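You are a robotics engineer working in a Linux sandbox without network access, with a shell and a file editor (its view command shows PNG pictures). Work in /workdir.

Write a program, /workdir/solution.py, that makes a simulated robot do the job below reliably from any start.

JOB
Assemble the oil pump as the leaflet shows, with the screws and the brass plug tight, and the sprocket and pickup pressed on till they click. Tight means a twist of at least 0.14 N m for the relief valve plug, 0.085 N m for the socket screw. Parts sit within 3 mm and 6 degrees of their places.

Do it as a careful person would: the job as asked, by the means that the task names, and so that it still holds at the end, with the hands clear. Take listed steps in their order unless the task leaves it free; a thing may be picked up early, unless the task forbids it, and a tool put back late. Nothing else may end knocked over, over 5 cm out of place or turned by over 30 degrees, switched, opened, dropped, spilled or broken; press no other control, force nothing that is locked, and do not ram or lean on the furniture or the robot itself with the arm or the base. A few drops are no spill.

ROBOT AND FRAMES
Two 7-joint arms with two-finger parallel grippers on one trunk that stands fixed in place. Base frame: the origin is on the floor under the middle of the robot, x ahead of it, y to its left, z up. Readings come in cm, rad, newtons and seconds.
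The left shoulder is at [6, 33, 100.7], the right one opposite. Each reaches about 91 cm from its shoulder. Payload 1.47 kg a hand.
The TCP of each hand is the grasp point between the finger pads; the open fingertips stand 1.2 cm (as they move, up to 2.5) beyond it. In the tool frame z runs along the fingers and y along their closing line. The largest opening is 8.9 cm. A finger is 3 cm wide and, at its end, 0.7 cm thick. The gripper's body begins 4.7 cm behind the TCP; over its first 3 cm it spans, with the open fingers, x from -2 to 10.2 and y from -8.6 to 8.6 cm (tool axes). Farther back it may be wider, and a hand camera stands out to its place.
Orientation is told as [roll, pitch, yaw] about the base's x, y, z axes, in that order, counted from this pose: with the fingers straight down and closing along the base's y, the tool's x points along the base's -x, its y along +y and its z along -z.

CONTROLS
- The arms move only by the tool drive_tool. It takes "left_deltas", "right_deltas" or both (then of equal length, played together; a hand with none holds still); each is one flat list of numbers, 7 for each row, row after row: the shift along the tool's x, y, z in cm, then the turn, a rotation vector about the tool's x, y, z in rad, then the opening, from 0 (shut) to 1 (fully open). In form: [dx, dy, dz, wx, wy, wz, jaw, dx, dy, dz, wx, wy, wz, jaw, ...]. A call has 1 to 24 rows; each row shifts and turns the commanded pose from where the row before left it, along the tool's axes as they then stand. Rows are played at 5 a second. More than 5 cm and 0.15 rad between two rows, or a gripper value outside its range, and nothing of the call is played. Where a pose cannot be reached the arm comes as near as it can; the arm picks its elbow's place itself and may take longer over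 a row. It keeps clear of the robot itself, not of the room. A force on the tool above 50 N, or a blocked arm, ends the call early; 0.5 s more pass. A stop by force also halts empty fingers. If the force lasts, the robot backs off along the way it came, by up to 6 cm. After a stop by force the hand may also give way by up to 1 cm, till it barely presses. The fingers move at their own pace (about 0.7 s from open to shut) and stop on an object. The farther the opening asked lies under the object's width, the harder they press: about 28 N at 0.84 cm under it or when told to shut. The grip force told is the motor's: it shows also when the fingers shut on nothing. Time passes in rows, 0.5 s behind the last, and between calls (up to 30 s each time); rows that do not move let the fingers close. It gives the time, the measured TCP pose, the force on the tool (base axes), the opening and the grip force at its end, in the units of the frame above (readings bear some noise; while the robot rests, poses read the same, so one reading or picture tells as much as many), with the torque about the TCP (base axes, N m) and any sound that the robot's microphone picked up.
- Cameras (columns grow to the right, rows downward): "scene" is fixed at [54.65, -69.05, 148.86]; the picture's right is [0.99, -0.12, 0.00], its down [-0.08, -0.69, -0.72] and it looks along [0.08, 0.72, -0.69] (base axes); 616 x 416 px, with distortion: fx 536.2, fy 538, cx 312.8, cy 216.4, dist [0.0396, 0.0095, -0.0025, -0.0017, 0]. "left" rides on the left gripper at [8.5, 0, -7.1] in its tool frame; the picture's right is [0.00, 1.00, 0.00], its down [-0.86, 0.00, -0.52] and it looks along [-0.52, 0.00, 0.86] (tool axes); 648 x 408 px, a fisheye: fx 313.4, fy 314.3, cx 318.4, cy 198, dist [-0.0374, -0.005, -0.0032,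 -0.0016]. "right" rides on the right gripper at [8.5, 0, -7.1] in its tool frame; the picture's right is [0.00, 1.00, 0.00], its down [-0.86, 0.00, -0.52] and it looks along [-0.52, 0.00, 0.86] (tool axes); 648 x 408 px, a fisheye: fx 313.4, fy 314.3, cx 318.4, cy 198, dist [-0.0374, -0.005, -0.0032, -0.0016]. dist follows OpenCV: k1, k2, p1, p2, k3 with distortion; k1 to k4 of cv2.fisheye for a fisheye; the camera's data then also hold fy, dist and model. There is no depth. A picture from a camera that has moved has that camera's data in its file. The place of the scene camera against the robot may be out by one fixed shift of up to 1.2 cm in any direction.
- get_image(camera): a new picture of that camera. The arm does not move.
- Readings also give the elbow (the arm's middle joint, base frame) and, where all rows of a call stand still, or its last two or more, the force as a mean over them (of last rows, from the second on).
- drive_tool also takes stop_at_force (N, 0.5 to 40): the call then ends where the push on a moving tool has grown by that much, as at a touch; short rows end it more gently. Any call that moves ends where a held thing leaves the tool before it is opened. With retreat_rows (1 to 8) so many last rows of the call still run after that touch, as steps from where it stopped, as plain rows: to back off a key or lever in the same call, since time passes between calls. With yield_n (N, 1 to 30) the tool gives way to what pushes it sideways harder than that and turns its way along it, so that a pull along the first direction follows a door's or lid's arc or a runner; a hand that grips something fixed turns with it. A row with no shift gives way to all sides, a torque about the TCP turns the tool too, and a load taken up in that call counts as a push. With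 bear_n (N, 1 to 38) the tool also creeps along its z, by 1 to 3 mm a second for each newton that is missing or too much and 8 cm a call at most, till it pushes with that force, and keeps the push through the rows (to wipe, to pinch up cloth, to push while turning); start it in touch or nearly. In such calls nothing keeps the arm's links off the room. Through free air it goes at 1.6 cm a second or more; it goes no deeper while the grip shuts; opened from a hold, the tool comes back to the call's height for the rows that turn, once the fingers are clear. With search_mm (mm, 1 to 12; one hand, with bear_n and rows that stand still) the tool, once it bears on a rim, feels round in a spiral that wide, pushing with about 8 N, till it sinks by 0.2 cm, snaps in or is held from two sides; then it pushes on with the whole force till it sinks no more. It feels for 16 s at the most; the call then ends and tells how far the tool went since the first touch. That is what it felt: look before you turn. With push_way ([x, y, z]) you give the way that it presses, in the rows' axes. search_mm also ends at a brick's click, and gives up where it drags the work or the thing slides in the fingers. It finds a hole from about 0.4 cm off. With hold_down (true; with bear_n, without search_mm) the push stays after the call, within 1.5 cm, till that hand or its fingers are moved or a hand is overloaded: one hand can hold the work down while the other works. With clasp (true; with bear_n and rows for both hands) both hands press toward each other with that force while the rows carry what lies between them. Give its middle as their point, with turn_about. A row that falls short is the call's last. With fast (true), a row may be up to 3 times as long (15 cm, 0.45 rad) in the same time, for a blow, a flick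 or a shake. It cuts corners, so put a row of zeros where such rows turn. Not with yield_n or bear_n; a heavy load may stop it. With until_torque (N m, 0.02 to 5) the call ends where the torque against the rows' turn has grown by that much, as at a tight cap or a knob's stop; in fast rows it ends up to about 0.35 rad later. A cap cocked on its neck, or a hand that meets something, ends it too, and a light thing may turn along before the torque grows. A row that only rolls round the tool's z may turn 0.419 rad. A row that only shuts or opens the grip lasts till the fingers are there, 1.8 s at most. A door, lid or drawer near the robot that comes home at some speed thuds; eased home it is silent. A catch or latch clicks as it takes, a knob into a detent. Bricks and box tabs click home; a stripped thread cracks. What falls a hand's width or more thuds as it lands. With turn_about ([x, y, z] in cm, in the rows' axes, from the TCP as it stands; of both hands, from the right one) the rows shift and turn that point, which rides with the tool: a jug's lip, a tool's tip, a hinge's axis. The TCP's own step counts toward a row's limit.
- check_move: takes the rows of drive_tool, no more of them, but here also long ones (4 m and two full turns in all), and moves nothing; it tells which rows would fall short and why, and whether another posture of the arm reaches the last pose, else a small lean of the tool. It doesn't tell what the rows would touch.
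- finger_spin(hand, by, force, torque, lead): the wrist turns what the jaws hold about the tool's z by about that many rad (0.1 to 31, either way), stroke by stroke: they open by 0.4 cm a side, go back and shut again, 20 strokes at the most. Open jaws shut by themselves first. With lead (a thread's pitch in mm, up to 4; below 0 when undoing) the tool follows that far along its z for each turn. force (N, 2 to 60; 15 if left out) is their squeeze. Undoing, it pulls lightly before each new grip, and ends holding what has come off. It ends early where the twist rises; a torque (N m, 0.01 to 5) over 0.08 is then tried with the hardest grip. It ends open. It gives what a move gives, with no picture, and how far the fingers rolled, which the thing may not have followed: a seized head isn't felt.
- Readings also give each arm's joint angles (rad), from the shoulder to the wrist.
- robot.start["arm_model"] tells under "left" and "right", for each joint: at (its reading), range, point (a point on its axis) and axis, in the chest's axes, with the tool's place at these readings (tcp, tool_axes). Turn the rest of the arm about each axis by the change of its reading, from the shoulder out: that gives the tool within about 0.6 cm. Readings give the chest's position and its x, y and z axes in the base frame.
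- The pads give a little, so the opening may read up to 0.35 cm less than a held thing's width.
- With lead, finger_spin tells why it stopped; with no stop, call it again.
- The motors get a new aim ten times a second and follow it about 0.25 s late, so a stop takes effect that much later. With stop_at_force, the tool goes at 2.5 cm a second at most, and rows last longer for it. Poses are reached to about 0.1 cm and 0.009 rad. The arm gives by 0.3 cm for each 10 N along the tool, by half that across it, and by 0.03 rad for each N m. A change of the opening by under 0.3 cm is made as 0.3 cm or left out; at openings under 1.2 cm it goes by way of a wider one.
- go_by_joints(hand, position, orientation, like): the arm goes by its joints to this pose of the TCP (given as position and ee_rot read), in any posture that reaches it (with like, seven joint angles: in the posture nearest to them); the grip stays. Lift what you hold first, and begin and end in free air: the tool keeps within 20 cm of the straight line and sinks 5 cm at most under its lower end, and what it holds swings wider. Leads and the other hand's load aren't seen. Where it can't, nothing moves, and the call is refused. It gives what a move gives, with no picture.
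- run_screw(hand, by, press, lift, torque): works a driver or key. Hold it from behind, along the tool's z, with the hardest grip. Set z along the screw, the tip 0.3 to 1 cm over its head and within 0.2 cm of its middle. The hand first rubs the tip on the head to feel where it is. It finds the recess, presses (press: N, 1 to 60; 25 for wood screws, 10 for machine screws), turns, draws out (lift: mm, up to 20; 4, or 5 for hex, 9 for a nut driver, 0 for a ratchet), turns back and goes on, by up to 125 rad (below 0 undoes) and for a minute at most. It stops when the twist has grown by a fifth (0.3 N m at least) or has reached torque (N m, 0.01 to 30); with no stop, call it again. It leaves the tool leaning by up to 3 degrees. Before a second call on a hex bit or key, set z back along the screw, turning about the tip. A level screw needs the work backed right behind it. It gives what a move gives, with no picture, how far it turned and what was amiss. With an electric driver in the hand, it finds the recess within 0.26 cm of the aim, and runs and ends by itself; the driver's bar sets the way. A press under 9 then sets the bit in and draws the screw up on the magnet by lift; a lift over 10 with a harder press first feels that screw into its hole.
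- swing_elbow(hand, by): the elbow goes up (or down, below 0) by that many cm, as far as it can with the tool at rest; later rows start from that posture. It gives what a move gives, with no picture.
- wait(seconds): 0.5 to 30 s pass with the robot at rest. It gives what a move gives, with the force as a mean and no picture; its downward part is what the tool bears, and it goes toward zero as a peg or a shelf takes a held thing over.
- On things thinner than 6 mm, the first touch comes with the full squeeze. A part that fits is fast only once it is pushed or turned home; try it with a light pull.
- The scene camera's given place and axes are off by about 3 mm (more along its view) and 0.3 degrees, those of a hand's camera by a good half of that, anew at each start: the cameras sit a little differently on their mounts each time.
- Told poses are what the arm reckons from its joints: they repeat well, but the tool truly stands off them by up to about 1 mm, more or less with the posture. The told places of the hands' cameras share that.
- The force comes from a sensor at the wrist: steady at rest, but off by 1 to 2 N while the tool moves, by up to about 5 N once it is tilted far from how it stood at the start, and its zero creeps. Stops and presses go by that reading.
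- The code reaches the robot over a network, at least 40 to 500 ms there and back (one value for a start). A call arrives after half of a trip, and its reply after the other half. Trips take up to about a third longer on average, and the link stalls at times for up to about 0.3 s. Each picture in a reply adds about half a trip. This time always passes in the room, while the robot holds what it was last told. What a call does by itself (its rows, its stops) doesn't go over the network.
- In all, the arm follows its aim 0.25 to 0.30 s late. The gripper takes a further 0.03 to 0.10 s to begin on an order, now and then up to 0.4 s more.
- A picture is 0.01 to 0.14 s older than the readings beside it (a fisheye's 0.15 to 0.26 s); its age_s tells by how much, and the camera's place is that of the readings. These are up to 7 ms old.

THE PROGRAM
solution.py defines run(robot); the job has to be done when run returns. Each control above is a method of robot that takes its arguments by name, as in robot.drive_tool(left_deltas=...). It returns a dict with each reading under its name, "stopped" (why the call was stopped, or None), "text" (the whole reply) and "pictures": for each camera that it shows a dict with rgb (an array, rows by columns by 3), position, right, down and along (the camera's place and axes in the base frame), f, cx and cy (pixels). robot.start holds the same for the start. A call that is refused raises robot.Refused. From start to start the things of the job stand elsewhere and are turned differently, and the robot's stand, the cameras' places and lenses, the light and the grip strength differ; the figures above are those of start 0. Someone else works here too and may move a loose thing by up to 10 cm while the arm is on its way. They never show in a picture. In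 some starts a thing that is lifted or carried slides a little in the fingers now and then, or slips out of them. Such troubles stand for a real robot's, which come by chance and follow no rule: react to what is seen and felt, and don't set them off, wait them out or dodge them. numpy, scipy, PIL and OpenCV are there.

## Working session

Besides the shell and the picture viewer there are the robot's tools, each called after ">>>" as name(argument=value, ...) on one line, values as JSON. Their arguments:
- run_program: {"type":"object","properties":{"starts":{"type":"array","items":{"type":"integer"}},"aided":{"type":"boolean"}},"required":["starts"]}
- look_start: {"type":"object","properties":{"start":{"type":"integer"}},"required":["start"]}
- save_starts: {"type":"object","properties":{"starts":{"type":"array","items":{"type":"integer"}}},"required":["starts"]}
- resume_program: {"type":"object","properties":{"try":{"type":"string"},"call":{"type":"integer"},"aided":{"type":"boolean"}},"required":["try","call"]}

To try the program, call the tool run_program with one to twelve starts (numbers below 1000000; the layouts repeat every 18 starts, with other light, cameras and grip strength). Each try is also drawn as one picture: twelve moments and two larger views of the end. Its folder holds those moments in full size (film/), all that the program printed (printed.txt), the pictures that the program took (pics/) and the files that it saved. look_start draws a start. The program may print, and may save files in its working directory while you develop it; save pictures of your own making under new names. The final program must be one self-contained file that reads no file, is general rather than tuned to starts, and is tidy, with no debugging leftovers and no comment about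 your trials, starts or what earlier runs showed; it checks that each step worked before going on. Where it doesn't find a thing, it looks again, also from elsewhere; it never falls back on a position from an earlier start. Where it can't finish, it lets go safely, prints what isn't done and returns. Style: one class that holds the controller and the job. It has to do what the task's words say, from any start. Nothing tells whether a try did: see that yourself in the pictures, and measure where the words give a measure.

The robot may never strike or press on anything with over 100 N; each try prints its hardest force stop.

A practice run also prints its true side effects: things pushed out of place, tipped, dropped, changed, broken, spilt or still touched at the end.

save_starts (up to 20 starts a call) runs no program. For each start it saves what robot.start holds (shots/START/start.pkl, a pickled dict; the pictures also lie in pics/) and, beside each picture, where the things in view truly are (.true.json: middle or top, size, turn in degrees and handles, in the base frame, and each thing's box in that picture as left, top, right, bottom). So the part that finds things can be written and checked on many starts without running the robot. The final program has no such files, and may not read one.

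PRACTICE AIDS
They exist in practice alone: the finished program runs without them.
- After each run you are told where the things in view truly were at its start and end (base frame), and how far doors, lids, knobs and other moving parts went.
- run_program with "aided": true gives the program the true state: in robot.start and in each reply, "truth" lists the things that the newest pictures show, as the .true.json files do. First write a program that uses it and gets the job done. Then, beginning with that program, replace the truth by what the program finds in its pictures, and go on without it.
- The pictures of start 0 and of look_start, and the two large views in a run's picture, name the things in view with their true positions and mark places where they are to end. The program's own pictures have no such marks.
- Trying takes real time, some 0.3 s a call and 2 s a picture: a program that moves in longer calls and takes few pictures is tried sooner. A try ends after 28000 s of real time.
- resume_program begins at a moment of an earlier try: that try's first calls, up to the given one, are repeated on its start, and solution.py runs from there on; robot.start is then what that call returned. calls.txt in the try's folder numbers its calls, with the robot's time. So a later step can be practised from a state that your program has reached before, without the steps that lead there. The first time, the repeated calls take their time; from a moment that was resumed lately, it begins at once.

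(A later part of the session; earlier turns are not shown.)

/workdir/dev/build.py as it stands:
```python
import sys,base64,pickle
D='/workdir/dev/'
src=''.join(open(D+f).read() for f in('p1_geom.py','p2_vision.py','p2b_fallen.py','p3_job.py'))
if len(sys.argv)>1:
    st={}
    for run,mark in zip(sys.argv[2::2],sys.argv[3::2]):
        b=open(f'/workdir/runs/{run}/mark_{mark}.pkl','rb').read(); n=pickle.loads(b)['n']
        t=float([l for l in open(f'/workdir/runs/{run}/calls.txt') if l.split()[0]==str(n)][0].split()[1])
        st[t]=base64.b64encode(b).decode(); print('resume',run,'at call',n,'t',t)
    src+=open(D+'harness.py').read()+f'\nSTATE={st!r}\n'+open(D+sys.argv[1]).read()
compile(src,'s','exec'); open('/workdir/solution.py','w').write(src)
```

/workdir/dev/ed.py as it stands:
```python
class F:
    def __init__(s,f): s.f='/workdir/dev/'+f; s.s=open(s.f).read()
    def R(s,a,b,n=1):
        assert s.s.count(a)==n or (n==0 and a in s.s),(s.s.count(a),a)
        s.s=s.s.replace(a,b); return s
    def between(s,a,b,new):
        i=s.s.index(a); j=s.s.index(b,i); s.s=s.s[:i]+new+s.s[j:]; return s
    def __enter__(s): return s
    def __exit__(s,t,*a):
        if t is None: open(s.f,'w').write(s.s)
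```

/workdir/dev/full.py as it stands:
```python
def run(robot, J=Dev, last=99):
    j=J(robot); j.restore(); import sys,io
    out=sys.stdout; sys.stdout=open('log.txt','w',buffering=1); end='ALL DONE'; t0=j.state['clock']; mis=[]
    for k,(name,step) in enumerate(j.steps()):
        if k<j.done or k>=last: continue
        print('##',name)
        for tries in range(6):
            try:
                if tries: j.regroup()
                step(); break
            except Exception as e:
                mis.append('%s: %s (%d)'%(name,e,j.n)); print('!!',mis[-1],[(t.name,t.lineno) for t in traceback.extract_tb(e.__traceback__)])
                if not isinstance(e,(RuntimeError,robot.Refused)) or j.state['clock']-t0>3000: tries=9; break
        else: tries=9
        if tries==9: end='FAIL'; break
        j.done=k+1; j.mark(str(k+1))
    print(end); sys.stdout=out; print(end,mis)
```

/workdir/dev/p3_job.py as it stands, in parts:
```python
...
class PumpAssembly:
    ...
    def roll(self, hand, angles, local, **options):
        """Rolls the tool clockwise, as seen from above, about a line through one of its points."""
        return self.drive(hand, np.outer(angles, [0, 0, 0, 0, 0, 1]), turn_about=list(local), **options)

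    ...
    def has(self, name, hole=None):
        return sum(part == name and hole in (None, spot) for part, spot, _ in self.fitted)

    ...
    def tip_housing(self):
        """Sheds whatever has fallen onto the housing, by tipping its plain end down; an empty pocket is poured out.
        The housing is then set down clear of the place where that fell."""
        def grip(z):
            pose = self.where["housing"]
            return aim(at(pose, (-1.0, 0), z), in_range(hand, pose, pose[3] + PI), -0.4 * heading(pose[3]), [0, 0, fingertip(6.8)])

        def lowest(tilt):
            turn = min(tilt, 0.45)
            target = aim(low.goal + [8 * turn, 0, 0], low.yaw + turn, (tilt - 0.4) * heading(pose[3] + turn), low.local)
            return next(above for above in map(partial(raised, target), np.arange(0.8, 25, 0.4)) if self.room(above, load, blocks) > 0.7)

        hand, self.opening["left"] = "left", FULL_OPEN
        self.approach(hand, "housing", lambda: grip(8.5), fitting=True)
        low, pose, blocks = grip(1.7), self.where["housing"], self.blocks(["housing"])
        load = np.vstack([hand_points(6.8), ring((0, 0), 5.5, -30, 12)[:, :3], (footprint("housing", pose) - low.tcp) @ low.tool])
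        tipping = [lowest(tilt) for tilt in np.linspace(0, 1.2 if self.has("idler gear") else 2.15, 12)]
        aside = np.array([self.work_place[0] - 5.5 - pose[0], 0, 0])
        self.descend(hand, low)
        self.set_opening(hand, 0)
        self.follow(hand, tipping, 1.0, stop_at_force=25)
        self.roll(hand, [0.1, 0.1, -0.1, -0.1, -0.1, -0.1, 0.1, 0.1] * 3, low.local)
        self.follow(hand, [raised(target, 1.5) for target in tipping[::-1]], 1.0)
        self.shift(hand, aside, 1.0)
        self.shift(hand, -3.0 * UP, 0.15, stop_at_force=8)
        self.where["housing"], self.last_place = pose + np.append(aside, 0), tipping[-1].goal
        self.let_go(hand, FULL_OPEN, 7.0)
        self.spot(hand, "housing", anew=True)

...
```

```bash
cd /workdir/dev && grep -n -A14 "TIP" ../runs/042_start133/log.txt | cut -c1-230 | head -50; cat harness.py
```

```text
66:   TIP
67-    match[272] housing 1.0 [59.59 -1.27 73.93  4.8 ] 0.86 1.27
68-      [277 520s] drive_tool stopped in row 22 (left hand): the arm was blocked 
69-      [278 521s] drive_tool stopped in row 3 (left hand): the arm was blocked 
70-      [279 522s] drive_tool stopped in row 3 (left hand): the arm was blocked 
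71-      [280 523s] drive_tool stopped in row 2 (left hand): the arm was blocked 
72-      [281 524s] drive_tool stopped in row 5 (left hand): the arm was blocked (forearm on something outside) 
73-    match[287] housing 1.0 [54.96 -0.7  73.85  4.71] 0.07 0.10
74-    match[287] housing 11.0 [45.34  0.36 74.65  4.71] 0.19 0.28
75-    match[290] housing 1.0 [54.96 -0.59 73.13  4.67] 0.06 0.09
76-    match[290] housing 11.0 [60.97 -8.99 73.7   4.62] 0.13 0.22
77-    match[293] housing 1.0 [55.03 -0.5  74.03  4.7 ] 0.07 0.10
78-    match[293] housing 11.0 [61.2  -8.68 73.88  4.69] 0.19 0.28
79-!! fit the spindle: not to be seen: housing (328) [('run', 1979), ('regroup', 1486), ('recover', 1427), ('recover_unseen', 1415), ('tip_housing', 1944), ('tip_housing', 1201), ('spot', 878), ('survey', 911)]
80-    posture right [-1.63  0.61  1.9   2.19 -0.61  1.24  0.56]

import pickle, base64, time, traceback
np.set_printoptions(precision=2, suppress=True, linewidth=170)
SNAP = True
class Dev(PumpAssembly):
    def __init__(self, robot):
        super().__init__(robot); globals()['shaft_end'] = self.shaft
    n = 0; tag = ''; done = 0; pics = 0
    def call(self, control, **a):
        self.n += 1
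        try: super().call(control, **a)
        finally:
            r = self.state
            stop = (r['stopped'] or '').split(';')[0].replace('the force on the tool changed by as much as was asked', 'touch')
            extra = {k: v for k, v in r.items() if k in ('heard', 'fingers rolled') or 'first touch' in k}
            self.watch(r)
            if stop or extra: print('      [%d %.0fs]' % (self.n, r['clock']), control, stop, extra or '')
    TN = {'spindle': 'idler spindle', 'dowel': 'dowel pin', 'plunger': 'relief plunger', 'spring': 'relief spring', 'cover': 'pump cover', 'screw': 'socket screw',
          'plug': 'relief valve plug', 'sprocket': 'drive sprocket', 'pickup': 'oil pickup', 'key': 't-handle hex key', 'housing': 'pump housing'}
    def watch(self, r):
        T = r.get('truth') or []
        seen = vars(self).setdefault('seen', {})
        for hand, h in self.held.items():
            ts = [t for t in T if h and t['name'].lower() == self.TN.get(h.name, h.name)]
            if ts:
                o, ax = self.held_frame(hand); c = o + ax[:, 2] * tallness(h.name) / 2
                t = min(ts, key=lambda t: np.linalg.norm(t['centre'] - c)); d = (t['centre'] - c) @ self.pose(hand)[1]
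                if not hasattr(h, 'last') or np.linalg.norm(d - h.last[0]) > 0.17 or abs(t['tilt'] - h.last[1]) > 3:
                    print('      true[%d %.0fs]' % (self.n, r['clock']), h.name, d, 'tilt', t['tilt'], 'w', self.width(hand), 'F', r[hand + '_gripper_force']); h.last = d, t['tilt']
        for t in T:
            if t['name'] in ('pump housing', 'pump cover', 'idler gear', 'drive sprocket') and not any(h and self.TN.get(h.name, h.name) == t['name'] for h in self.held.values()):
                c = np.array(t['centre']); old = seen.setdefault(t['name'], c)
                if np.linalg.norm(c - old) > 1.0 and min(np.linalg.norm(c - self.pose(h)[0]) for h in SIDE) > 9: print('      MOVED[%d %.0fs]' % (self.n, r['clock']), t['name'], old, c)
                seen[t['name']] = c
    def look(self, hand):
        self.n += 1; robot = self.robot; got = {}
        class Tap:
            def __getattr__(s, k): return getattr(robot, k)
            def get_image(s, **a): got.update(robot.get_image(**a)); return got
        self.robot = Tap()
        try: v = super().look(hand)
        finally: self.robot = robot
        d = dict(vars(v)); d['image'] = cv2.imencode('.png', np.clip(v.image * 0.7, 0, 255).astype(np.uint8))[1]
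        d.update(truth=got.get('truth'), where=dict(self.where), held=self.held[hand], fitted=list(self.fitted), stock=self.stock, bench=self.bench[hand])
        pickle.dump(d, open('v%04d_%s.pkl' % (self.n, self.tag or (self.held[hand].name if self.held[hand] else '')), 'wb'))
        return v
    def snap(self, hand, tag):
        old, self.tag = self.tag, tag; v = self.look(hand); self.tag = old; return v
    def mark(self, name):
        self.call('wait', seconds=0.5)
        d = {k: v for k, v in vars(self).items() if k not in ('robot', 'state', 'drop')}
        pickle.dump(d, open('mark_%s.pkl' % name, 'wb')); print('== mark', name, 'call', self.n, 't', self.state['clock'])
    def restore(self):
        if STATE and self.state['clock'] > 1:
            new = self.stock; vars(self).update(pickle.loads(base64.b64decode(STATE[min(STATE, key=lambda t: abs(t - self.state['clock']))])))
            self.stock = {k: v[len(v) - len(self.stock[k]):] for k, v in new.items()}
            self.fitted = [(a, tuple(b), c) for a, b, c in self.fitted]
    def match(self, view, name, centre, span, yaws, extra=()):
        ms = super().match(view, name, centre, span, yaws, extra)
        for m in ms[:1]:
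            if np.ndim(span) == 0 or m.merit > 0.6: print('    match[%d]' % self.n, name, np.max(span), m.pose, '%.2f %.2f' % (m.share, m.merit))
        return ms
    def grip(self, hand, name, *a):
        try: super().grip(hand, name, *a)
        finally: print('   grip', hand, name, self.width(hand), self.force(hand), self.held[hand] and self.held[hand].foot)
        if SNAP: self.snap(hand, 'grip ' + name)
    def inspect(self, hand, *a):
        h = self.held[hand]; f, a0 = h.foot, h.axes; super().inspect(hand, *a)
        print('   inspect', h.foot, h.foot - f, Rotation.from_matrix(h.axes @ a0.T).as_rotvec())
    def gauge(self, hand, yaw):
        a = self.held[hand].foot; super().gauge(hand, yaw); print('   gauged', a, self.held[hand].foot, 'at', self.point(hand, self.held[hand].foot)[:2])
    def shaft(self, view, guess, f=shaft_end):
        t = f(view, guess); print('    tip', None if t is None else (t - view.tcp) @ view.tool); return t
    def truth_of(self, name, near):
        ts = [t for t in self.state.get('truth') or [] if t['name'].lower() == self.TN.get(name, name)]
        t = min(ts, key=lambda t: np.linalg.norm(t['centre'] - near), default=None)
        return t and (t['centre'], t['tilt'])
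    def look_round(self, name, place, distance, span):
        self.tag = 'round%d %s' % (distance, name); t0 = time.time(); p = super().look_round(name, place, distance, span); self.tag = ''
        print('   round[%d]' % self.n, name, place, '%.2f' % p.merit, *((p.middle, 'tilt %.0f' % np.degrees(np.arccos(p.axes[2, 2])), 'TRUE', self.truth_of(name, p.middle)) if p.merit else ()))
        return p
    def plan_pick(self, hand, part):
        t0 = time.time(); p = super().plan_pick(hand, part)
        print('   plan_pick', hand, *(('aside %.1f' % (p.yaw - outward(hand, p.goal)), 'pitch %.0f' % np.degrees(-p.lean @ heading(p.yaw)), p.local, 'open %.1f' % p.opening, p.proper) if p else (None,)), '%.0fs' % (time.time() - t0))
        return p
    def lay_down(self, hand, opening):
        super().lay_down(hand, opening); y, l = self.stance(hand); print('   laid', self.last_place, 'pitch %.0f' % np.degrees(-l @ heading(y)))
    def insert(self, hand, hole, mouth, depth, turn=0.0, lodged=None, thing='housing'):
        n = self.n; super().insert(hand, hole, mouth, depth, turn, lodged, thing)
        print('   inserted', thing, '%.2f of %.2f' % (mouth - self.height(hand, self.held[hand].foot, thing), depth), 'calls', self.n - n, (self.point(hand, self.held[hand].foot) - at(self.where[thing], hole))[:2])
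    def press(self, hand, local, limit, floor, wiggle=0.0):
        a = self.height(hand, local); super().press(hand, local, limit, floor, wiggle); print('   press', limit, wiggle, '%.2f -> %.2f' % (a, self.height(hand, local)), self.force(hand))
    def push_home(self, *a, **o):
        r = super().push_home(*a, **o); print('   excess %.2f' % r); return r
    def twist(self, hand, local, torque):
        n = self.n; r = super().twist(hand, local, torque); print('   twist', r, self.n - n, 'z %.2f' % self.height(hand, local)); return r
    def roll(self, hand, angles, local, **o):
        r = super().roll(hand, angles, local, **o)
        if len(angles) == 3: print('%.2f' % self.state[hand + '_wrist_torque'][2], end=' ')
        return r
    def drive(self, hand, rows, **o):
        r = super().drive(hand, rows, **o)
        if 'bear_n' in o: print('    stroke', (self.point(hand, o['turn_about']) - self.where['housing'][:3]) @ spin(self.where['housing'][3]), self.force(hand))
        return r
    def travel(self, hand, target, *a, **o):
        try: super().travel(hand, target, *a, **o)
        except RuntimeError:
            print('   travel', hand, target.tcp, '%.2f' % (target.yaw - outward(hand, target.tcp)), target.lean, 'at', self.pose(hand)[0], self.stance(hand), self.state[hand + '_joint angles']); raise
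        q = self.state[hand + '_joint angles']
        if abs(q[4]) > 1.4 or abs(q[2]) > 1.5: print('    posture', hand, np.array(q))
    def tip_housing(self):
        print('   TIP'); super().tip_housing(); print('   tipped', [(t['name'], t['centre'], t['tilt']) for t in self.state.get('truth') or [] if t['centre'][0] < 70 and -15 < t['centre'][1] < 12])
    def calibrate(self, hand):
        super().calibrate(hand); print('   cal', self.where['housing'], self.mount[hand][:3], self.mount[hand][3:] * 100)
    def plan_grip(self, hand, name):
        p = super().plan_grip(hand, name); print('    plan', hand, name, np.degrees(p.yaw).round(), np.degrees(p.lean).round(), p.ready); return p
```

```bash
cd /workdir/dev && cp p3_job.py old/p3_v33.py && python3 - <<'E'
from ed import F
with F('p3_job.py') as f:
    f.R("1.2 if self.has(\"idler gear\") else 2.15, 12)", "1.2 if self.has(\"idler gear\") else 1.8, 12)")
    f.R("self.roll(hand, [0.1, 0.1, -0.1, -0.1, -0.1, -0.1, 0.1, 0.1] * 3, low.local)", "self.roll(hand, np.tile(np.repeat([0.12, -0.12, -0.12, 0.12], 2), 6), low.local)")
    f.R("for target in tipping[::-1]], 1.0)", "for target in tipping[-3::-1]], 1.0)")
E
python3 build.py full.py && python3 -c "import ast;ast.parse(open('../solution.py').read())" && echo ok
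```

```text
ok
```

>>> run_program(starts=[135,136,137,138,139,140,141,142,143,144,145,146], aided=true)

```text
start 135: the program ran to its end; ended at 1954 s after 1179 calls; force stops 0; side effects: none; picture: runs/043_start135/film.png
truly, at the start (base frame, cm): pump housing middle [71.9, -0.3, 76.7], turned -126.0 degrees; dowel pin middle [59.0, 23.0, 75.9], turned -90.0 degrees; dowel pin middle [59.0, 19.0, 75.9], turned -90.0 degrees; idler spindle middle [59.0, 14.5, 76.2], turned -90.0 degrees; idler gear middle [70.4, 12.8, 75.1], turned -75.0 degrees; drive gear middle [64.0, 14.5, 78.2], turned -90.0 degrees; relief plunger middle [64.0, 23.0, 75.6], turned -90.0 degrees; relief spring middle [64.0, 19.0, 75.8], turned -90.0 degrees; pump cover middle [78.5, 21.9, 75.3], turned -90.0 degrees; socket screw middle [58.9, -18.1, 75.8], turned -90.0 degrees; socket screw middle [58.9, -21.7, 75.8], turned -90.0 degrees; socket screw middle [58.9, -25.3, 75.8], turned -90.0 degrees; socket screw middle [58.9, -28.9, 75.8], turned -90.0 degrees; relief valve plug middle [63.9, -18.7, 75.8], turned -90.0 degrees; drive sprocket middle [66.1, -13.6, 74.8], turned -82.0 degrees; oil pickup middle [63.9, -23.9, 77.9], turned -90.0 degrees
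truly, at the end (base frame, cm): pump housing middle [60.5, -1.8, 76.7], turned -95.0 degrees; dowel pin middle [61.0, 3.9, 77.6], turned -96.0 degrees; dowel pin middle [60.2, -4.9, 77.6], turned -95.0 degrees; idler spindle middle [60.4, -2.1, 75.8], turned -95.0 degrees; idler gear middle [60.4, -2.1, 76.3], turned 13.0 degrees; drive gear middle [60.8, 1.1, 77.9], turned -78.0 degrees; pump cover middle [60.6, -0.5, 78.7], turned -95.0 degrees; socket screw middle [62.7, -5.0, 77.7], turned -114.0 degrees; socket screw middle [63.5, 3.6, 77.7], turned -119.0 degrees; socket screw middle [57.7, -4.6, 77.7], turned 79.0 degrees; relief valve plug middle [60.0, -7.1, 79.7], turned 130.0 degrees; drive sprocket middle [60.8, 1.1, 81.0], turned -54.0 degrees; oil pickup middle [58.4, -1.7, 80.8], turned -95.0 degrees; t-handle hex key middle [75.5, -26.3, 79.7], turned -90.0 degrees; yellow scrap tray middle [72.5, 45.5, 75.5], turned -90.0 degrees
ALL DONE ['fit the idler gear: the idler gear slipped out of the left hand (112)', 'screw in the plug: the plug slipped out of the right hand (410)', 'set screw 4: the screw slipped out of the right hand (680)']

start 136: the program ran to its end; ended at 1689 s after 1012 calls; force stops 0; side effects: none; picture: runs/043_start136/film.png
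truly, at the start (base frame, cm): pump housing middle [64.6, -1.1, 76.7], turned -81.0 degrees; dowel pin middle [59.0, 23.0, 75.9], turned -90.0 degrees; dowel pin middle [59.0, 19.0, 75.9], turned -90.0 degrees; idler spindle middle [59.0, 14.5, 76.2], turned -90.0 degrees; idler gear middle [78.1, 12.8, 75.1], turned -76.0 degrees; drive gear middle [64.0, 14.5, 78.2], turned -90.0 degrees; relief plunger middle [64.0, 23.0, 75.6], turned -90.0 degrees; relief spring middle [64.0, 19.0, 75.8], turned -90.0 degrees; pump cover middle [71.5, 22.1, 75.3], turned -90.0 degrees; socket screw middle [58.9, -18.1, 75.8], turned -90.0 degrees; socket screw middle [58.9, -21.7, 75.8], turned -90.0 degrees; socket screw middle [58.9, -25.3, 75.8], turned -90.0 degrees; socket screw middle [58.9, -28.9, 75.8], turned -90.0 degrees; relief valve plug middle [63.9, -18.7, 75.8], turned -90.0 degrees; drive sprocket middle [77.0, -9.8, 74.8], turned -72.0 degrees; oil pickup middle [63.9, -23.9, 77.9], turned -90.0 degrees
truly, at the end (base frame, cm): pump housing middle [61.2, -2.7, 76.7], turned -96.0 degrees; dowel pin middle [61.8, 3.1, 77.6], turned -96.0 degrees; dowel pin middle [60.9, -5.7, 77.6], turned -107.0 degrees; idler spindle middle [61.2, -2.9, 75.8], turned -95.0 degrees; idler gear middle [61.2, -2.9, 76.3], turned -167.0 degrees; drive gear middle [61.5, 0.3, 77.9], turned -80.0 degrees; pump cover middle [61.3, -1.3, 78.7], turned -96.0 degrees; socket screw middle [63.4, -5.9, 77.7], turned -77.0 degrees; socket screw middle [64.2, 2.7, 77.7], turned -117.0 degrees; socket screw middle [58.4, -5.4, 77.7], turned 153.0 degrees; relief valve plug middle [60.6, -7.9, 79.7], turned -143.0 degrees; drive sprocket middle [61.5, 0.3, 81.0], turned 174.0 degrees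; oil pickup middle [59.1, -2.5, 80.8], turned -96.0 degrees; t-handle hex key middle [75.3, -26.4, 79.7], turned -90.0 degrees; yellow scrap tray middle [72.5, 45.5, 75.5], turned -90.0 degrees
ALL DONE ['fit the idler gear: the idler gear slipped out of the left hand (95)']

start 137: the program ran to its end; ended at 1929 s after 1153 calls; force stops 0; side effects: none; picture: runs/043_start137/film.png
truly, at the start (base frame, cm): pump housing middle [75.1, -3.3, 76.7], turned -89.0 degrees; dowel pin middle [59.0, 23.0, 75.9], turned -90.0 degrees; dowel pin middle [59.0, 19.0, 75.9], turned -90.0 degrees; idler spindle middle [59.0, 14.5, 76.2], turned -90.0 degrees; idler gear middle [60.6, 5.8, 75.1], turned -99.0 degrees; drive gear middle [64.0, 14.5, 78.2], turned -90.0 degrees; relief plunger middle [64.0, 23.0, 75.6], turned -90.0 degrees; relief spring middle [64.0, 19.0, 75.8], turned -90.0 degrees; pump cover middle [79.9, 24.9, 75.3], turned -90.0 degrees; socket screw middle [58.9, -18.1, 75.8], turned -90.0 degrees; socket screw middle [58.9, -21.7, 75.8], turned -90.0 degrees; socket screw middle [58.9, -25.3, 75.8], turned -90.0 degrees; socket screw middle [58.9, -28.9, 75.8], turned -90.0 degrees; relief valve plug middle [63.9, -18.7, 75.8], turned -90.0 degrees; drive sprocket middle [67.6, -10.3, 74.8], turned -106.0 degrees; oil pickup middle [63.9, -23.9, 77.9], turned -90.0 degrees
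truly, at the end (base frame, cm): pump housing middle [61.3, -2.7, 76.7], turned -96.0 degrees; dowel pin middle [61.8, 3.0, 77.6], turned -110.0 degrees; dowel pin middle [61.0, -5.8, 77.6], turned -95.0 degrees; idler spindle middle [61.2, -3.0, 75.8], turned -99.0 degrees; idler gear middle [61.2, -3.0, 76.3], turned -96.0 degrees; drive gear middle [61.5, 0.2, 77.9], turned -80.0 degrees; pump cover middle [61.4, -1.4, 78.7], turned -96.0 degrees; socket screw middle [63.4, -5.9, 77.7], turned -112.0 degrees; socket screw middle [64.3, 2.6, 77.7], turned -110.0 degrees; socket screw middle [58.5, -5.4, 77.7], turned -116.0 degrees; relief valve plug middle [60.7, -8.0, 79.7], turned -141.0 degrees; drive sprocket middle [61.5, 0.2, 81.0], turned 123.0 degrees; oil pickup middle [59.1, -2.6, 80.8], turned -95.0 degrees; t-handle hex key middle [75.6, -26.4, 79.7], turned -90.0 degrees; yellow scrap tray middle [72.5, 45.5, 75.5], turned -90.0 degrees
ALL DONE ['fit dowel 2: the dowel slipped out of the left hand (261)', 'fit dowel 2: the left hand did not get hold of the dowel (308)', 'set screw 4: the screw slipped out of the right hand (709)']

start 138: the program ran to its end; ended at 1809 s after 1060 calls; force stops 0; side effects: none; picture: runs/043_start138/film.png
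truly, at the start (base frame, cm): pump housing middle [74.4, -3.2, 76.7], turned -102.0 degrees; dowel pin middle [59.0, 23.0, 75.9], turned -90.0 degrees; dowel pin middle [59.0, 19.0, 75.9], turned -90.0 degrees; idler spindle middle [59.0, 14.5, 76.2], turned -90.0 degrees; idler gear middle [59.6, -3.0, 75.1], turned -117.0 degrees; drive gear middle [64.0, 14.5, 78.2], turned -90.0 degrees; relief plunger middle [64.0, 23.0, 75.6], turned -90.0 degrees; relief spring middle [64.0, 19.0, 75.8], turned -90.0 degrees; pump cover middle [74.5, 20.9, 75.3], turned -80.0 degrees; socket screw middle [58.9, -18.1, 75.8], turned -90.0 degrees; socket screw middle [58.9, -21.7, 75.8], turned -90.0 degrees; socket screw middle [58.9, -25.3, 75.8], turned -90.0 degrees; socket screw middle [58.9, -28.9, 75.8], turned -90.0 degrees; relief valve plug middle [63.9, -18.7, 75.8], turned -90.0 degrees; drive sprocket middle [73.6, -16.1, 74.8], turned -90.0 degrees; oil pickup middle [63.9, -23.9, 77.9], turned -90.0 degrees
truly, at the end (base frame, cm): pump housing middle [60.8, -2.9, 76.7], turned -99.0 degrees; dowel pin middle [61.7, 2.8, 77.6], turned -99.0 degrees; dowel pin middle [60.2, -5.9, 77.6], turned -89.0 degrees; idler spindle middle [60.7, -3.1, 75.8], turned -107.0 degrees; idler gear middle [60.7, -3.1, 76.3], turned 43.0 degrees; drive gear middle [61.2, 0.0, 77.9], turned -80.0 degrees; pump cover middle [61.0, -1.5, 78.7], turned -99.0 degrees; socket screw middle [62.8, -6.2, 77.7], turned -119.0 degrees; socket screw middle [59.2, 3.1, 77.7], turned -110.0 degrees; socket screw middle [64.1, 2.3, 77.7], turned -117.0 degrees; socket screw middle [57.8, -5.4, 77.7], turned -106.0 degrees; relief valve plug middle [59.9, -8.1, 79.7], turned -146.0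 degrees; drive sprocket middle [61.2, 0.0, 81.0], turned 147.0 degrees; oil pickup middle [58.7, -2.6, 80.8], turned -101.0 degrees; t-handle hex key middle [75.5, -26.3, 79.7], turned -89.0 degrees; yellow scrap tray middle [72.5, 45.5, 75.5], turned -90.0 degrees
ALL DONE ['fit the idler gear: the idler gear slipped out of the right hand (133)', 'press in the pickup: the pickup slipped out of the right hand (983)']

start 139: the program ran to its end; ended at 1827 s after 955 calls; force stops 0; side effects: none; picture: runs/043_start139/film.png
truly, at the start (base frame, cm): pump housing middle [69.7, -4.3, 76.7], turned -114.0 degrees; dowel pin middle [59.0, 23.0, 75.9], turned -90.0 degrees; dowel pin middle [59.0, 19.0, 75.9], turned -90.0 degrees; idler spindle middle [59.0, 14.5, 76.2], turned -90.0 degrees; idler gear middle [71.7, 9.1, 75.1], turned -63.0 degrees; drive gear middle [64.0, 14.5, 78.2], turned -90.0 degrees; relief plunger middle [64.0, 23.0, 75.6], turned -90.0 degrees; relief spring middle [64.0, 19.0, 75.8], turned -90.0 degrees; pump cover middle [72.2, 22.5, 75.3], turned -76.0 degrees; socket screw middle [58.9, -18.1, 75.8], turned -90.0 degrees; socket screw middle [58.9, -21.7, 75.8], turned -90.0 degrees; socket screw middle [58.9, -25.3, 75.8], turned -90.0 degrees; socket screw middle [58.9, -28.9, 75.8], turned -90.0 degrees; relief valve plug middle [63.9, -18.7, 75.8], turned -90.0 degrees; drive sprocket middle [73.8, -16.7, 74.8], turned -117.0 degrees; oil pickup middle [63.9, -23.9, 77.9], turned -90.0 degrees
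truly, at the end (base frame, cm): pump housing middle [60.9, -2.4, 76.7], turned -94.0 degrees; dowel pin middle [61.3, 3.4, 77.6], turned -104.0 degrees; dowel pin middle [60.7, -5.4, 77.6], turned -106.0 degrees; idler spindle middle [60.9, -2.7, 75.8], turned -92.0 degrees; idler gear middle [60.9, -2.7, 76.3], turned -56.0 degrees; drive gear middle [61.1, 0.6, 77.9], turned -78.0 degrees; pump cover middle [61.0, -1.0, 78.7], turned -94.0 degrees; socket screw middle [63.2, -5.5, 77.7], turned -106.0 degrees; socket screw middle [63.8, 3.1, 77.7], turned -109.0 degrees; socket screw middle [58.2, -5.1, 77.7], turned -102.0 degrees; relief valve plug middle [60.5, -7.6, 79.7], turned -164.0 degrees; drive sprocket middle [61.1, 0.6, 81.0], turned 123.0 degrees; oil pickup middle [58.8, -2.2, 80.8], turned -96.0 degrees; t-handle hex key middle [75.5, -26.3, 79.7], turned -89.0 degrees; yellow scrap tray middle [72.5, 45.5, 75.5], turned -90.0 degrees; pad pin middle [59.0, 60.7, 75.9], turned 0.0 degrees
ALL DONE []

start 140: the program ran to its end; ended at 2017 s after 1112 calls; force stops 0; side effects: none; picture: runs/043_start140/film.png
truly, at the start (base frame, cm): pump housing middle [72.6, -0.8, 76.7], turned -106.0 degrees; dowel pin middle [59.0, 23.0, 75.9], turned -90.0 degrees; dowel pin middle [59.0, 19.0, 75.9], turned -90.0 degrees; idler spindle middle [59.0, 14.5, 76.2], turned -90.0 degrees; idler gear middle [75.5, 13.2, 75.1], turned -58.0 degrees; drive gear middle [64.0, 14.5, 78.2], turned -90.0 degrees; relief plunger middle [64.0, 23.0, 75.6], turned -90.0 degrees; relief spring middle [64.0, 19.0, 75.8], turned -90.0 degrees; pump cover middle [74.9, 25.4, 75.3], turned -108.0 degrees; socket screw middle [58.9, -18.1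, 75.8], turned -90.0 degrees; socket screw middle [58.9, -21.7, 75.8], turned -90.0 degrees; socket screw middle [58.9, -25.3, 75.8], turned -90.0 degrees; socket screw middle [58.9, -28.9, 75.8], turned -90.0 degrees; relief valve plug middle [63.9, -18.7, 75.8], turned -90.0 degrees; drive sprocket middle [69.6, -14.6, 74.8], turned -77.0 degrees; oil pickup middle [63.9, -23.9, 77.9], turned -90.0 degrees
truly, at the end (base frame, cm): pump housing middle [60.5, -1.8, 76.7], turned -94.0 degrees; dowel pin middle [60.9, 4.0, 77.6], turned -85.0 degrees; dowel pin middle [60.3, -4.8, 77.6], turned -106.0 degrees; idler spindle middle [60.5, -2.1, 75.8], turned -97.0 degrees; idler gear middle [60.5, -2.0, 76.3], turned -58.0 degrees; drive gear middle [60.7, 1.2, 77.9], turned -74.0 degrees; pump cover middle [60.5, -0.4, 78.7], turned -94.0 degrees; socket screw middle [62.8, -4.9, 77.7], turned -122.0 degrees; socket screw middle [58.4, 4.0, 77.7], turned -109.0 degrees; socket screw middle [63.4, 3.7, 77.7], turned -112.0 degrees; socket screw middle [57.8, -4.6, 77.7], turned -122.0 degrees; relief valve plug middle [60.2, -7.0, 79.7], turned -146.0 degrees; drive sprocket middle [60.7, 1.2, 81.0], turned 21.0 degrees; oil pickup middle [58.4, -1.7, 80.8], turned -94.0 degrees; t-handle hex key middle [75.6, -26.8, 79.7], turned 90.0 degrees; yellow scrap tray middle [72.5, 45.5, 75.5], turned -90.0 degrees
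ALL DONE ['set screw 1: the screw slipped out of the right hand (455)', 'tighten screw 1: there is no key in the key block (820)', 'press on the sprocket: the sprocket slipped out of the right hand (997)']

start 141: the program ran to its end; ended at 1798 s after 1056 calls; force stops 0; side effects: none; picture: runs/043_start141/film.png
truly, at the start (base frame, cm): pump housing middle [71.2, -2.6, 76.7], turned -77.0 degrees; dowel pin middle [59.0, 23.0, 75.9], turned -90.0 degrees; dowel pin middle [59.0, 19.0, 75.9], turned -90.0 degrees; idler spindle middle [59.0, 14.5, 76.2], turned -90.0 degrees; idler gear middle [81.1, 9.8, 75.1], turned -123.0 degrees; drive gear middle [64.0, 14.5, 78.2], turned -90.0 degrees; relief plunger middle [64.0, 23.0, 75.6], turned -90.0 degrees; relief spring middle [64.0, 19.0, 75.8], turned -90.0 degrees; pump cover middle [72.3, 25.3, 75.3], turned -74.0 degrees; socket screw middle [58.9, -18.1, 75.8], turned -90.0 degrees; socket screw middle [58.9, -21.7, 75.8], turned -90.0 degrees; socket screw middle [58.9, -25.3, 75.8], turned -90.0 degrees; socket screw middle [58.9, -28.9, 75.8], turned -90.0 degrees; relief valve plug middle [63.9, -18.7, 75.8], turned -90.0 degrees; drive sprocket middle [82.7, -6.9, 74.8], turned -66.0 degrees; oil pickup middle [63.9, -23.9, 77.9], turned -90.0 degrees
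truly, at the end (base frame, cm): pump housing middle [61.5, -3.1, 76.7], turned -97.0 degrees; dowel pin middle [62.2, 2.6, 77.6], turned -108.0 degrees; dowel pin middle [61.1, -6.1, 77.6], turned -109.0 degrees; idler spindle middle [61.4, -3.4, 75.8], turned -95.0 degrees; idler gear middle [61.4, -3.4, 76.3], turned -97.0 degrees; drive gear middle [61.8, -0.2, 77.9], turned -79.0 degrees; pump cover middle [61.6, -1.8, 78.7], turned -98.0 degrees; socket screw middle [63.6, -6.4, 77.7], turned -116.0 degrees; socket screw middle [59.7, 2.8, 77.7], turned -117.0 degrees; socket screw middle [64.7, 2.1, 77.7], turned -119.0 degrees; socket screw middle [58.6, -5.7, 77.7], turned -115.0 degrees; relief valve plug middle [60.8, -8.3, 79.7], turned -145.0 degrees; drive sprocket middle [61.8, -0.2, 81.0], turned -8.0 degrees; oil pickup middle [59.3, -2.9, 80.8], turned -97.0 degrees; t-handle hex key middle [75.6, -26.4, 79.7], turned -90.0 degrees; yellow scrap tray middle [72.5, 45.5, 75.5], turned -90.0 degrees
ALL DONE ['fit the idler gear: the idler gear slipped out of the left hand (113)', 'press on the sprocket: the sprocket slipped out of the right hand (921)']

start 142: the program ran to its end; ended at 1800 s after 1024 calls; force stops 0; side effects: none; picture: runs/043_start142/film.png
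truly, at the start (base frame, cm): pump housing middle [73.9, -1.5, 76.7], turned -112.0 degrees; dowel pin middle [59.0, 23.0, 75.9], turned -90.0 degrees; dowel pin middle [59.0, 19.0, 75.9], turned -90.0 degrees; idler spindle middle [59.0, 14.5, 76.2], turned -90.0 degrees; idler gear middle [60.4, 4.2, 75.1], turned -65.0 degrees; drive gear middle [64.0, 14.5, 78.2], turned -90.0 degrees; relief plunger middle [64.0, 23.0, 75.6], turned -90.0 degrees; relief spring middle [64.0, 19.0, 75.8], turned -90.0 degrees; pump cover middle [74.0, 23.3, 75.3], turned -99.0 degrees; socket screw middle [58.9, -18.1, 75.8], turned -90.0 degrees; socket screw middle [58.9, -21.7, 75.8], turned -90.0 degrees; socket screw middle [58.9, -25.3, 75.8], turned -90.0 degrees; socket screw middle [58.9, -28.9, 75.8], turned -90.0 degrees; relief valve plug middle [63.9, -18.7, 75.8], turned -90.0 degrees; drive sprocket middle [61.0, -3.4, 74.8], turned -91.0 degrees; oil pickup middle [63.9, -23.9, 77.9], turned -90.0 degrees
truly, at the end (base frame, cm): pump housing middle [61.0, -2.5, 76.7], turned -96.0 degrees; dowel pin middle [61.6, 3.2, 77.6], turned -96.0 degrees; dowel pin middle [60.6, -5.5, 77.6], turned -86.0 degrees; idler spindle middle [60.9, -2.8, 75.8], turned -96.0 degrees; idler gear middle [60.9, -2.8, 76.3], turned -61.0 degrees; drive gear middle [61.3, 0.5, 77.9], turned -78.0 degrees; pump cover middle [61.1, -1.1, 78.7], turned -96.0 degrees; socket screw middle [63.1, -5.7, 77.7], turned -110.0 degrees; socket screw middle [64.1, 2.8, 77.7], turned -115.0 degrees; socket screw middle [58.2, -5.2, 77.7], turned -110.0 degrees; relief valve plug middle [60.4, -7.7, 79.7], turned -145.0 degrees; drive sprocket middle [61.3, 0.5, 81.0], turned -5.0 degrees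; oil pickup middle [58.9, -2.3, 80.8], turned -95.0 degrees; t-handle hex key middle [75.5, -26.3, 79.7], turned -90.0 degrees; yellow scrap tray middle [72.5, 45.5, 75.5], turned -90.0 degrees; pad pin middle [59.0, 60.7, 75.9], turned 0.0 degrees
ALL DONE ['press in the pickup: the pickup slipped out of the right hand (900)']

start 143: the program ran to its end; ended at 1879 s after 955 calls; force stops 0; side effects: none; picture: runs/043_start143/film.png
truly, at the start (base frame, cm): pump housing middle [72.9, -2.2, 76.7], turned -116.0 degrees; dowel pin middle [59.0, 23.0, 75.9], turned -90.0 degrees; dowel pin middle [59.0, 19.0, 75.9], turned -90.0 degrees; idler spindle middle [59.0, 14.5, 76.2], turned -90.0 degrees; idler gear middle [70.8, 13.9, 75.1], turned -82.0 degrees; drive gear middle [64.0, 14.5, 78.2], turned -90.0 degrees; relief plunger middle [64.0, 23.0, 75.6], turned -90.0 degrees; relief spring middle [64.0, 19.0, 75.8], turned -90.0 degrees; pump cover middle [78.0, 24.1, 75.3], turned -52.0 degrees; socket screw middle [58.9, -18.1, 75.8], turned -90.0 degrees; socket screw middle [58.9, -21.7, 75.8], turned -90.0 degrees; socket screw middle [58.9, -25.3, 75.8], turned -90.0 degrees; socket screw middle [58.9, -28.9, 75.8], turned -90.0 degrees; relief valve plug middle [63.9, -18.7, 75.8], turned -90.0 degrees; drive sprocket middle [75.6, -17.9, 74.8], turned -83.0 degrees; oil pickup middle [63.9, -23.9, 77.9], turned -90.0 degrees
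truly, at the end (base frame, cm): pump housing middle [60.8, -2.4, 76.7], turned -96.0 degrees; dowel pin middle [61.4, 3.4, 77.6], turned -98.0 degrees; dowel pin middle [60.4, -5.4, 77.6], turned -108.0 degrees; idler spindle middle [60.7, -2.6, 75.8], turned -101.0 degrees; idler gear middle [60.7, -2.7, 76.3], turned 157.0 degrees; drive gear middle [61.1, 0.6, 77.9], turned -80.0 degrees; pump cover middle [60.9, -1.0, 78.7], turned -96.0 degrees; socket screw middle [62.9, -5.6, 77.7], turned -121.0 degrees; socket screw middle [58.9, 3.5, 77.7], turned -112.0 degrees; socket screw middle [63.9, 3.0, 77.7], turned -115.0 degrees; socket screw middle [58.0, -5.0, 77.7], turned -113.0 degrees; relief valve plug middle [60.2, -7.6, 79.7], turned -145.0 degrees; drive sprocket middle [61.1, 0.6, 81.0], turned 174.0 degrees; oil pickup middle [58.7, -2.2, 80.8], turned -96.0 degrees; t-handle hex key middle [75.5, -26.6, 79.7], turned -90.0 degrees; yellow scrap tray middle [72.5, 45.5, 75.5], turned -90.0 degrees
ALL DONE []

start 144: the program ran to its end; ended at 1825 s after 1001 calls; force stops 0; side effects: none; picture: runs/043_start144/film.png
truly, at the start (base frame, cm): pump housing middle [72.6, -1.0, 76.7], turned -119.0 degrees; dowel pin middle [59.0, 23.0, 75.9], turned -90.0 degrees; dowel pin middle [59.0, 19.0, 75.9], turned -90.0 degrees; idler spindle middle [59.0, 14.5, 76.2], turned -90.0 degrees; idler gear middle [72.1, 12.6, 75.1], turned -88.0 degrees; drive gear middle [64.0, 14.5, 78.2], turned -90.0 degrees; relief plunger middle [64.0, 23.0, 75.6], turned -90.0 degrees; relief spring middle [64.0, 19.0, 75.8], turned -90.0 degrees; pump cover middle [72.6, 22.9, 75.3], turned -86.0 degrees; socket screw middle [58.9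, -18.1, 75.8], turned -90.0 degrees; socket screw middle [58.9, -21.7, 75.8], turned -90.0 degrees; socket screw middle [58.9, -25.3, 75.8], turned -90.0 degrees; socket screw middle [58.9, -28.9, 75.8], turned -90.0 degrees; relief valve plug middle [63.9, -18.7, 75.8], turned -90.0 degrees; drive sprocket middle [59.4, -1.8, 74.8], turned -130.0 degrees; oil pickup middle [63.9, -23.9, 77.9], turned -90.0 degrees
truly, at the end (base frame, cm): pump housing middle [60.7, -2.3, 76.7], turned -99.0 degrees; dowel pin middle [61.5, 3.4, 77.6], turned -92.0 degrees; dowel pin middle [60.2, -5.2, 77.6], turned -88.0 degrees; idler spindle middle [60.6, -2.5, 75.8], turned -98.0 degrees; idler gear middle [60.6, -2.5, 76.3], turned 117.0 degrees; drive gear middle [61.1, 0.7, 77.9], turned -79.0 degrees; pump cover middle [60.9, -0.9, 78.7], turned -99.0 degrees; socket screw middle [62.7, -5.6, 77.7], turned -116.0 degrees; socket screw middle [64.0, 2.9, 77.7], turned -115.0 degrees; socket screw middle [57.7, -4.8, 77.7], turned -121.0 degrees; relief valve plug middle [59.9, -7.4, 79.7], turned -154.0 degrees; drive sprocket middle [61.1, 0.7, 81.0], turned 92.0 degrees; oil pickup middle [58.6, -2.0, 80.8], turned -99.0 degrees; t-handle hex key middle [75.5, -26.3, 79.7], turned -90.0 degrees; yellow scrap tray middle [72.5, 45.5, 75.5], turned -90.0 degrees; pad pin middle [59.0, 60.7, 75.9], turned 0.0 degrees
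ALL DONE []

start 145: the program ran to its end; ended at 1973 s after 1110 calls; force stops 0; side effects: none; picture: runs/043_start145/film.png
truly, at the start (base frame, cm): pump housing middle [70.2, -1.7, 76.7], turned -85.0 degrees; dowel pin middle [59.0, 23.0, 75.9], turned -90.0 degrees; dowel pin middle [59.0, 19.0, 75.9], turned -90.0 degrees; idler spindle middle [59.0, 14.5, 76.2], turned -90.0 degrees; idler gear middle [80.3, -0.6, 75.1], turned -87.0 degrees; drive gear middle [64.0, 14.5, 78.2], turned -90.0 degrees; relief plunger middle [64.0, 23.0, 75.6], turned -90.0 degrees; relief spring middle [64.0, 19.0, 75.8], turned -90.0 degrees; pump cover middle [83.4, 10.1, 75.3], turned -77.0 degrees; socket screw middle [58.9, -18.1, 75.8], turned -90.0 degrees; socket screw middle [58.9, -21.7, 75.8], turned -90.0 degrees; socket screw middle [58.9, -25.3, 75.8], turned -90.0 degrees; socket screw middle [58.9, -28.9, 75.8], turned -90.0 degrees; relief valve plug middle [63.9, -18.7, 75.8], turned -90.0 degrees; drive sprocket middle [73.1, -12.6, 74.8], turned -81.0 degrees; oil pickup middle [63.9, -23.9, 77.9], turned -90.0 degrees
truly, at the end (base frame, cm): pump housing middle [60.6, -2.3, 76.7], turned -95.0 degrees; dowel pin middle [61.1, 3.4, 77.6], turned -95.0 degrees; dowel pin middle [60.3, -5.4, 77.6], turned -96.0 degrees; idler spindle middle [60.5, -2.6, 75.8], turned -92.0 degrees; idler gear middle [60.6, -2.6, 76.3], turned -130.0 degrees; drive gear middle [60.8, 0.7, 77.9], turned -77.0 degrees; pump cover middle [60.7, -1.0, 78.7], turned -95.0 degrees; socket screw middle [62.8, -5.5, 77.7], turned -112.0 degrees; socket screw middle [63.5, 3.1, 77.7], turned -113.0 degrees; socket screw middle [57.9, -5.1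, 77.7], turned -114.0 degrees; relief valve plug middle [60.2, -7.6, 79.7], turned -142.0 degrees; drive sprocket middle [60.8, 0.7, 81.0], turned 173.0 degrees; oil pickup middle [58.5, -2.2, 80.8], turned -95.0 degrees; t-handle hex key middle [75.5, -26.3, 79.7], turned -90.0 degrees; yellow scrap tray middle [72.5, 45.5, 75.5], turned -90.0 degrees; pad pin middle [59.0, 60.7, 75.9], turned 0.0 degrees
ALL DONE ['fit the idler gear: the idler gear slipped out of the right hand (110)', 'fit the cover: the cover slipped out of the left hand (482)']

start 146: the program ran to its end; ended at 2082 s after 1055 calls; force stops 0; side effects: none; picture: runs/043_start146/film.png
truly, at the start (base frame, cm): pump housing middle [68.6, -2.0, 76.7], turned -67.0 degrees; dowel pin middle [59.0, 23.0, 75.9], turned -90.0 degrees; dowel pin middle [59.0, 19.0, 75.9], turned -90.0 degrees; idler spindle middle [59.0, 14.5, 76.2], turned -90.0 degrees; idler gear middle [72.8, 14.1, 75.1], turned -69.0 degrees; drive gear middle [64.0, 14.5, 78.2], turned -90.0 degrees; relief plunger middle [64.0, 23.0, 75.6], turned -90.0 degrees; relief spring middle [64.0, 19.0, 75.8], turned -90.0 degrees; pump cover middle [82.3, 11.9, 75.3], turned -91.0 degrees; socket screw middle [58.9, -18.1, 75.8], turned -90.0 degrees; socket screw middle [58.9, -21.7, 75.8], turned -90.0 degrees; socket screw middle [58.9, -25.3, 75.8], turned -90.0 degrees; socket screw middle [58.9, -28.9, 75.8], turned -90.0 degrees; relief valve plug middle [63.9, -18.7, 75.8], turned -90.0 degrees; drive sprocket middle [69.7, -17.0, 74.8], turned -107.0 degrees; oil pickup middle [63.9, -23.9, 77.9], turned -90.0 degrees
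truly, at the end (base frame, cm): pump housing middle [60.7, -2.5, 76.7], turned -97.0 degrees; dowel pin middle [61.4, 3.2, 77.6], turned -98.0 degrees; dowel pin middle [60.4, -5.5, 77.6], turned -97.0 degrees; idler spindle middle [60.7, -2.8, 75.8], turned -92.0 degrees; idler gear middle [60.7, -2.7, 76.3], turned -60.0 degrees; drive gear middle [61.1, 0.4, 77.9], turned -79.0 degrees; pump cover middle [60.9, -1.1, 78.7], turned -97.0 degrees; socket screw middle [62.9, -5.7, 77.7], turned -130.0 degrees; socket screw middle [58.9, 3.4, 77.7], turned -115.0 degrees; socket screw middle [63.9, 2.8, 77.7], turned -115.0 degrees; socket screw middle [57.9, -5.1, 77.7], turned -112.0 degrees; relief valve plug middle [60.1, -7.7, 79.7], turned 167.0 degrees; drive sprocket middle [61.1, 0.4, 81.0], turned 101.0 degrees; oil pickup middle [58.7, -2.3, 80.8], turned -97.0 degrees; t-handle hex key middle [75.5, -26.3, 79.7], turned 90.0 degrees; yellow scrap tray middle [72.5, 45.5, 75.5], turned -90.0 degrees
ALL DONE []
```

```bash
cd /workdir/dev && cat kl.sh; W=200 ./kl.sh 043_start140 "tighten screw 1" 70 0; echo ......; W=200 ./kl.sh 043_start146 "tighten screw 1" 30 0;  W=200 ./kl.sh 043_start146 "put the key back" 30 0
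```

```text
#!/bin/bash
# kl.sh run from-step max skip : compact log from a step on
grep -v "match\[\|MOVED\|touch $\|== mark\|   plan right\|   plan left" /workdir/runs/$1*/log.txt | sed 's/  */ /g; s/the commanded pose.*//; s/\[(.run.*//; s/np.float64//g' | awk -v n="## $2" 'index($0,n)==1{on=1} on' | sed -E 's/^ stroke \[ ?(-?[0-9.]+) +(-?[0-9.]+) +(-?[0-9.]+) ?\] \[[^]]*\]/@\3/; s/^ true\[([0-9]+) [0-9]+s\] [a-z ]+(\[[^]]*\]) tilt ([0-9]+).*/@T\1\2t\3/; s/^ gauge \[.* (-?[0-9.]+) ?\]/@g\1/; s/^ inspect (\[[^]]*\]).*/@i\1/; s/^ press [0-9]+ [0-9.]+ ([-0-9.]+) -> ([-0-9.]+).*/@p\2/; s/^ \[[0-9]+ [0-9]+s\].*torque grew.*/@STOP/' | awk '/^@/{printf " %s", substr($0,2); f=1; next} {if(f)print ""; f=0; print}' | cut -c1-${W:-600} | tail -n +${4:-1} | head -${3:-40}
## tighten screw 1
 grip right key 1.56 [ 0.08 -0.86 -0.6 ] [-0.45 0. 9.8 ]
 tip [0.84 0. 9.75]
 tip [-0.15 -0.03 11.91]
 gauged [-0.45 0. 9.8 ] [-0.15 -0.03 11.91] at [67.46 -1.56]
 posture right [ 0.67 0.33 -0.07 2.62 -2.62 1.07 3.06]
 laid [ 56.7 -13. 76.45] pitch 72
!! tighten screw 1: there is no key in the key block (820) 
 round[845] key [ 56.7 -13. 75. ] 0.80 [ 54.08 -13.37 77.48] tilt 69 TRUE None
 round[855] key [ 54.08 -13.37 77.48] 0.81 [ 53.97 -13.34 77.48] tilt 69 TRUE None
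 plan_pick right aside -0.3 pitch 45 [0. 0. 1.8] open 2.5 True 3s
 posture right [ 0.21 0.14 0.16 2.38 -2.2 0.24 2.37]
 grip right key 1.6 [ 0.22 -1.14 -0.48] [ 3.97 -0.01 10.5 ]
 tip [ 3.74 0.02 10.49]
 gauged [ 3.97 -0.01 10.5 ] [ 3.74 0.02 10.49] at [67.52 -2.86]
 inserted key block 3.46 of 3.45 calls 9 [ 0.01 -0.04]
 grip right key 1.6 [ 0.45 -1.3 -0.62] [-0.4 -0.03 9.79]
 tip [-0.52 0.03 9.8 ]
 gauged [-0.4 -0.03 9.79] [-0.52 0.03 9.8 ] at [67.58 -3.09]
 STOP 4.38
-0.09 0.00 0.00 0.00 0.11 0.14 0.14 0.17 twist True 9 z 4.35
## tighten screw 2
 STOP 4.44
0.00 0.00 0.00 0.00 0.11 0.12 0.15 twist True 8 z 4.45
## tighten screw 3
 STOP 4.35
-0.07 0.00 0.00 0.00 0.12 0.13 0.15 twist True 8 z 4.35
## tighten screw 4
 STOP 4.37
-0.07 0.00 0.00 0.00 0.12 0.13 0.15 twist True 8 z 4.37
## put the key back
 tip [-0.55 0.06 9.75]
 gauged [-0.52 0.03 9.8 ] [-0.55 0.06 9.75] at [67.63 -2.95]
 inserted key block 3.50 of 3.45 calls 5 [ 0.03 -0. ]
 excess -0.14
## press on the sprocket
 grip right sprocket 2.18 [ 0.31 -1.23 -0.13] [-0.11 -0. 3.07]
 T996[ 0.03 0.02 -0. ]t0
 [997 1834s] drive_tool stopped in row 6 (right hand): the held thing left the tool 
!! press on the sprocket: the sprocket slipped out of the right hand (997) 
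 round[1019] sprocket [ 69.71 -14.65 75. ] 0.92 [ 69.75 -14.56 74.6 ] tilt 0 TRUE ([69.7, -14.6, 74.8], 0)
 round[1029] sprocket [ 69.75 -14.56 74.6 ] 0.91 [ 69.72 -14.59 74.6 ] tilt 0 TRUE ([69.7, -14.6, 74.8], 0)
 grip right sprocket 2.18 [ 0.33 -1.57 0.2 ] [-0.02 -0. 3.04]
 T1044[-0.01 -0.02 0.06]t0 i[ 0.05 -0.03 2.98]
 inserted housing 0.97 of 1.05 calls 5 [ 0.05 -0.01]
 [1066 1951s] drive_tool {'heard': 'snap'}
 p7.83
 excess 0.03
## press in the pickup
 grip right pickup 3.39 [ 0.4 -1.37 0.27] [-0.01 0.02 8.1 ]
 T1080[-0.08 -0.02 0.07]t0
 inserted housing 1.21 of 1.15 calls 6 [-0.01 0.04]
 [1102 2002s] drive_tool {'heard': 'snap'}
 p10.04
 excess 0.04
## take the hands clear
ALL DONE
......
## tighten screw 1
 grip right key 1.56 [ 0.73 -0.95 0.59] [-0.37 0.04 9.84]
 tip [-0.28 0.05 10.57]
 gauged [-0.37 0.04 9.84] [-0.28 0.05 10.57] at [67.44 -4.92]
 STOP 4.5
0.01 0.00 0.01 0.01 0.13 0.14 0.16 twist True 8 z 4.48
## tighten screw 2
 5.41
 tip [-0.17 0.05 11.2 ]
 gauged [-0.28 0.05 10.57] [-0.17 0.05 11.2 ] at [67.56 -5.02]
 tip [-0.14 -0.07 11.19]
 gauged [-0.17 0.05 11.2 ] [-0.14 -0.07 11.19] at [67.68 -5.12]
 inserted key block 3.56 of 3.45 calls 5 [0.01 0.02]
 grip right key 1.56 [ 0.85 -0.89 0.44] [-0.39 -0.04 9.77]
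 tip [-0.54 0.02 9.83]
 gauged [-0.39 -0.04 9.77] [-0.54 0.02 9.83] at [67.65 -5.25]
 STOP 4.53
-0.08 0.00 0.00 0.05 0.09 0.12 0.13 0.14 0.19 twist True 10 z 4.51
## tighten screw 3
 5.16
 tip [-0.48 0.02 10.19]
 gauged [-0.54 0.02 9.83] [-0.48 0.02 10.19] at [67.63 -5.15]
 4.77 4.79
 tip [-0.48 0.08 10.19]
 gauged [-0.48 0.02 10.19] [-0.48 0.08 10.19] at [67.68 -5.1 ]
 4.74 4.77 STOP 4.46
0.00 0.00 -0.01 0.00 0.11 0.14 0.15 twist True 8 z 4.53
## tighten screw 4
 STOP 4.87
-0.07 0.00 0.01 0.12 0.15 twist True 6 z 4.86
## put the key back
 tip [-0.39 0.08 10.61]
 gauged [-0.48 0.08 10.19] [-0.39 0.08 10.61] at [67.54 -5.09]
 inserted key block 3.45 of 3.45 calls 5 [ 0. -0.05]
 excess -0.08
## press on the sprocket
 grip right sprocket 2.18 [ 0.68 -0.91 0.66] [-0.02 0. 3.06]
 T981[ 0.05 -0.01 -0.03]t0 i[-0.02 -0.01 3.04] p6.40
 inserted housing 1.00 of 1.05 calls 9 [-0.06 -0.05]
 [1007 2005s] drive_tool {'heard': 'snap'}
 p7.84
 excess 0.04
## press in the pickup
 grip right pickup 3.4 [ 0.78 -1.24 0.73] [-0.03 0.02 8.1 ]
 T1024[-0.01 0. 0.01]t0
 inserted housing 1.16 of 1.15 calls 5 [-0.01 0.04]
 [1045 2066s] drive_tool {'heard': 'snap'}
 p10.09
 excess 0.09
## take the hands clear
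ALL DONE
```

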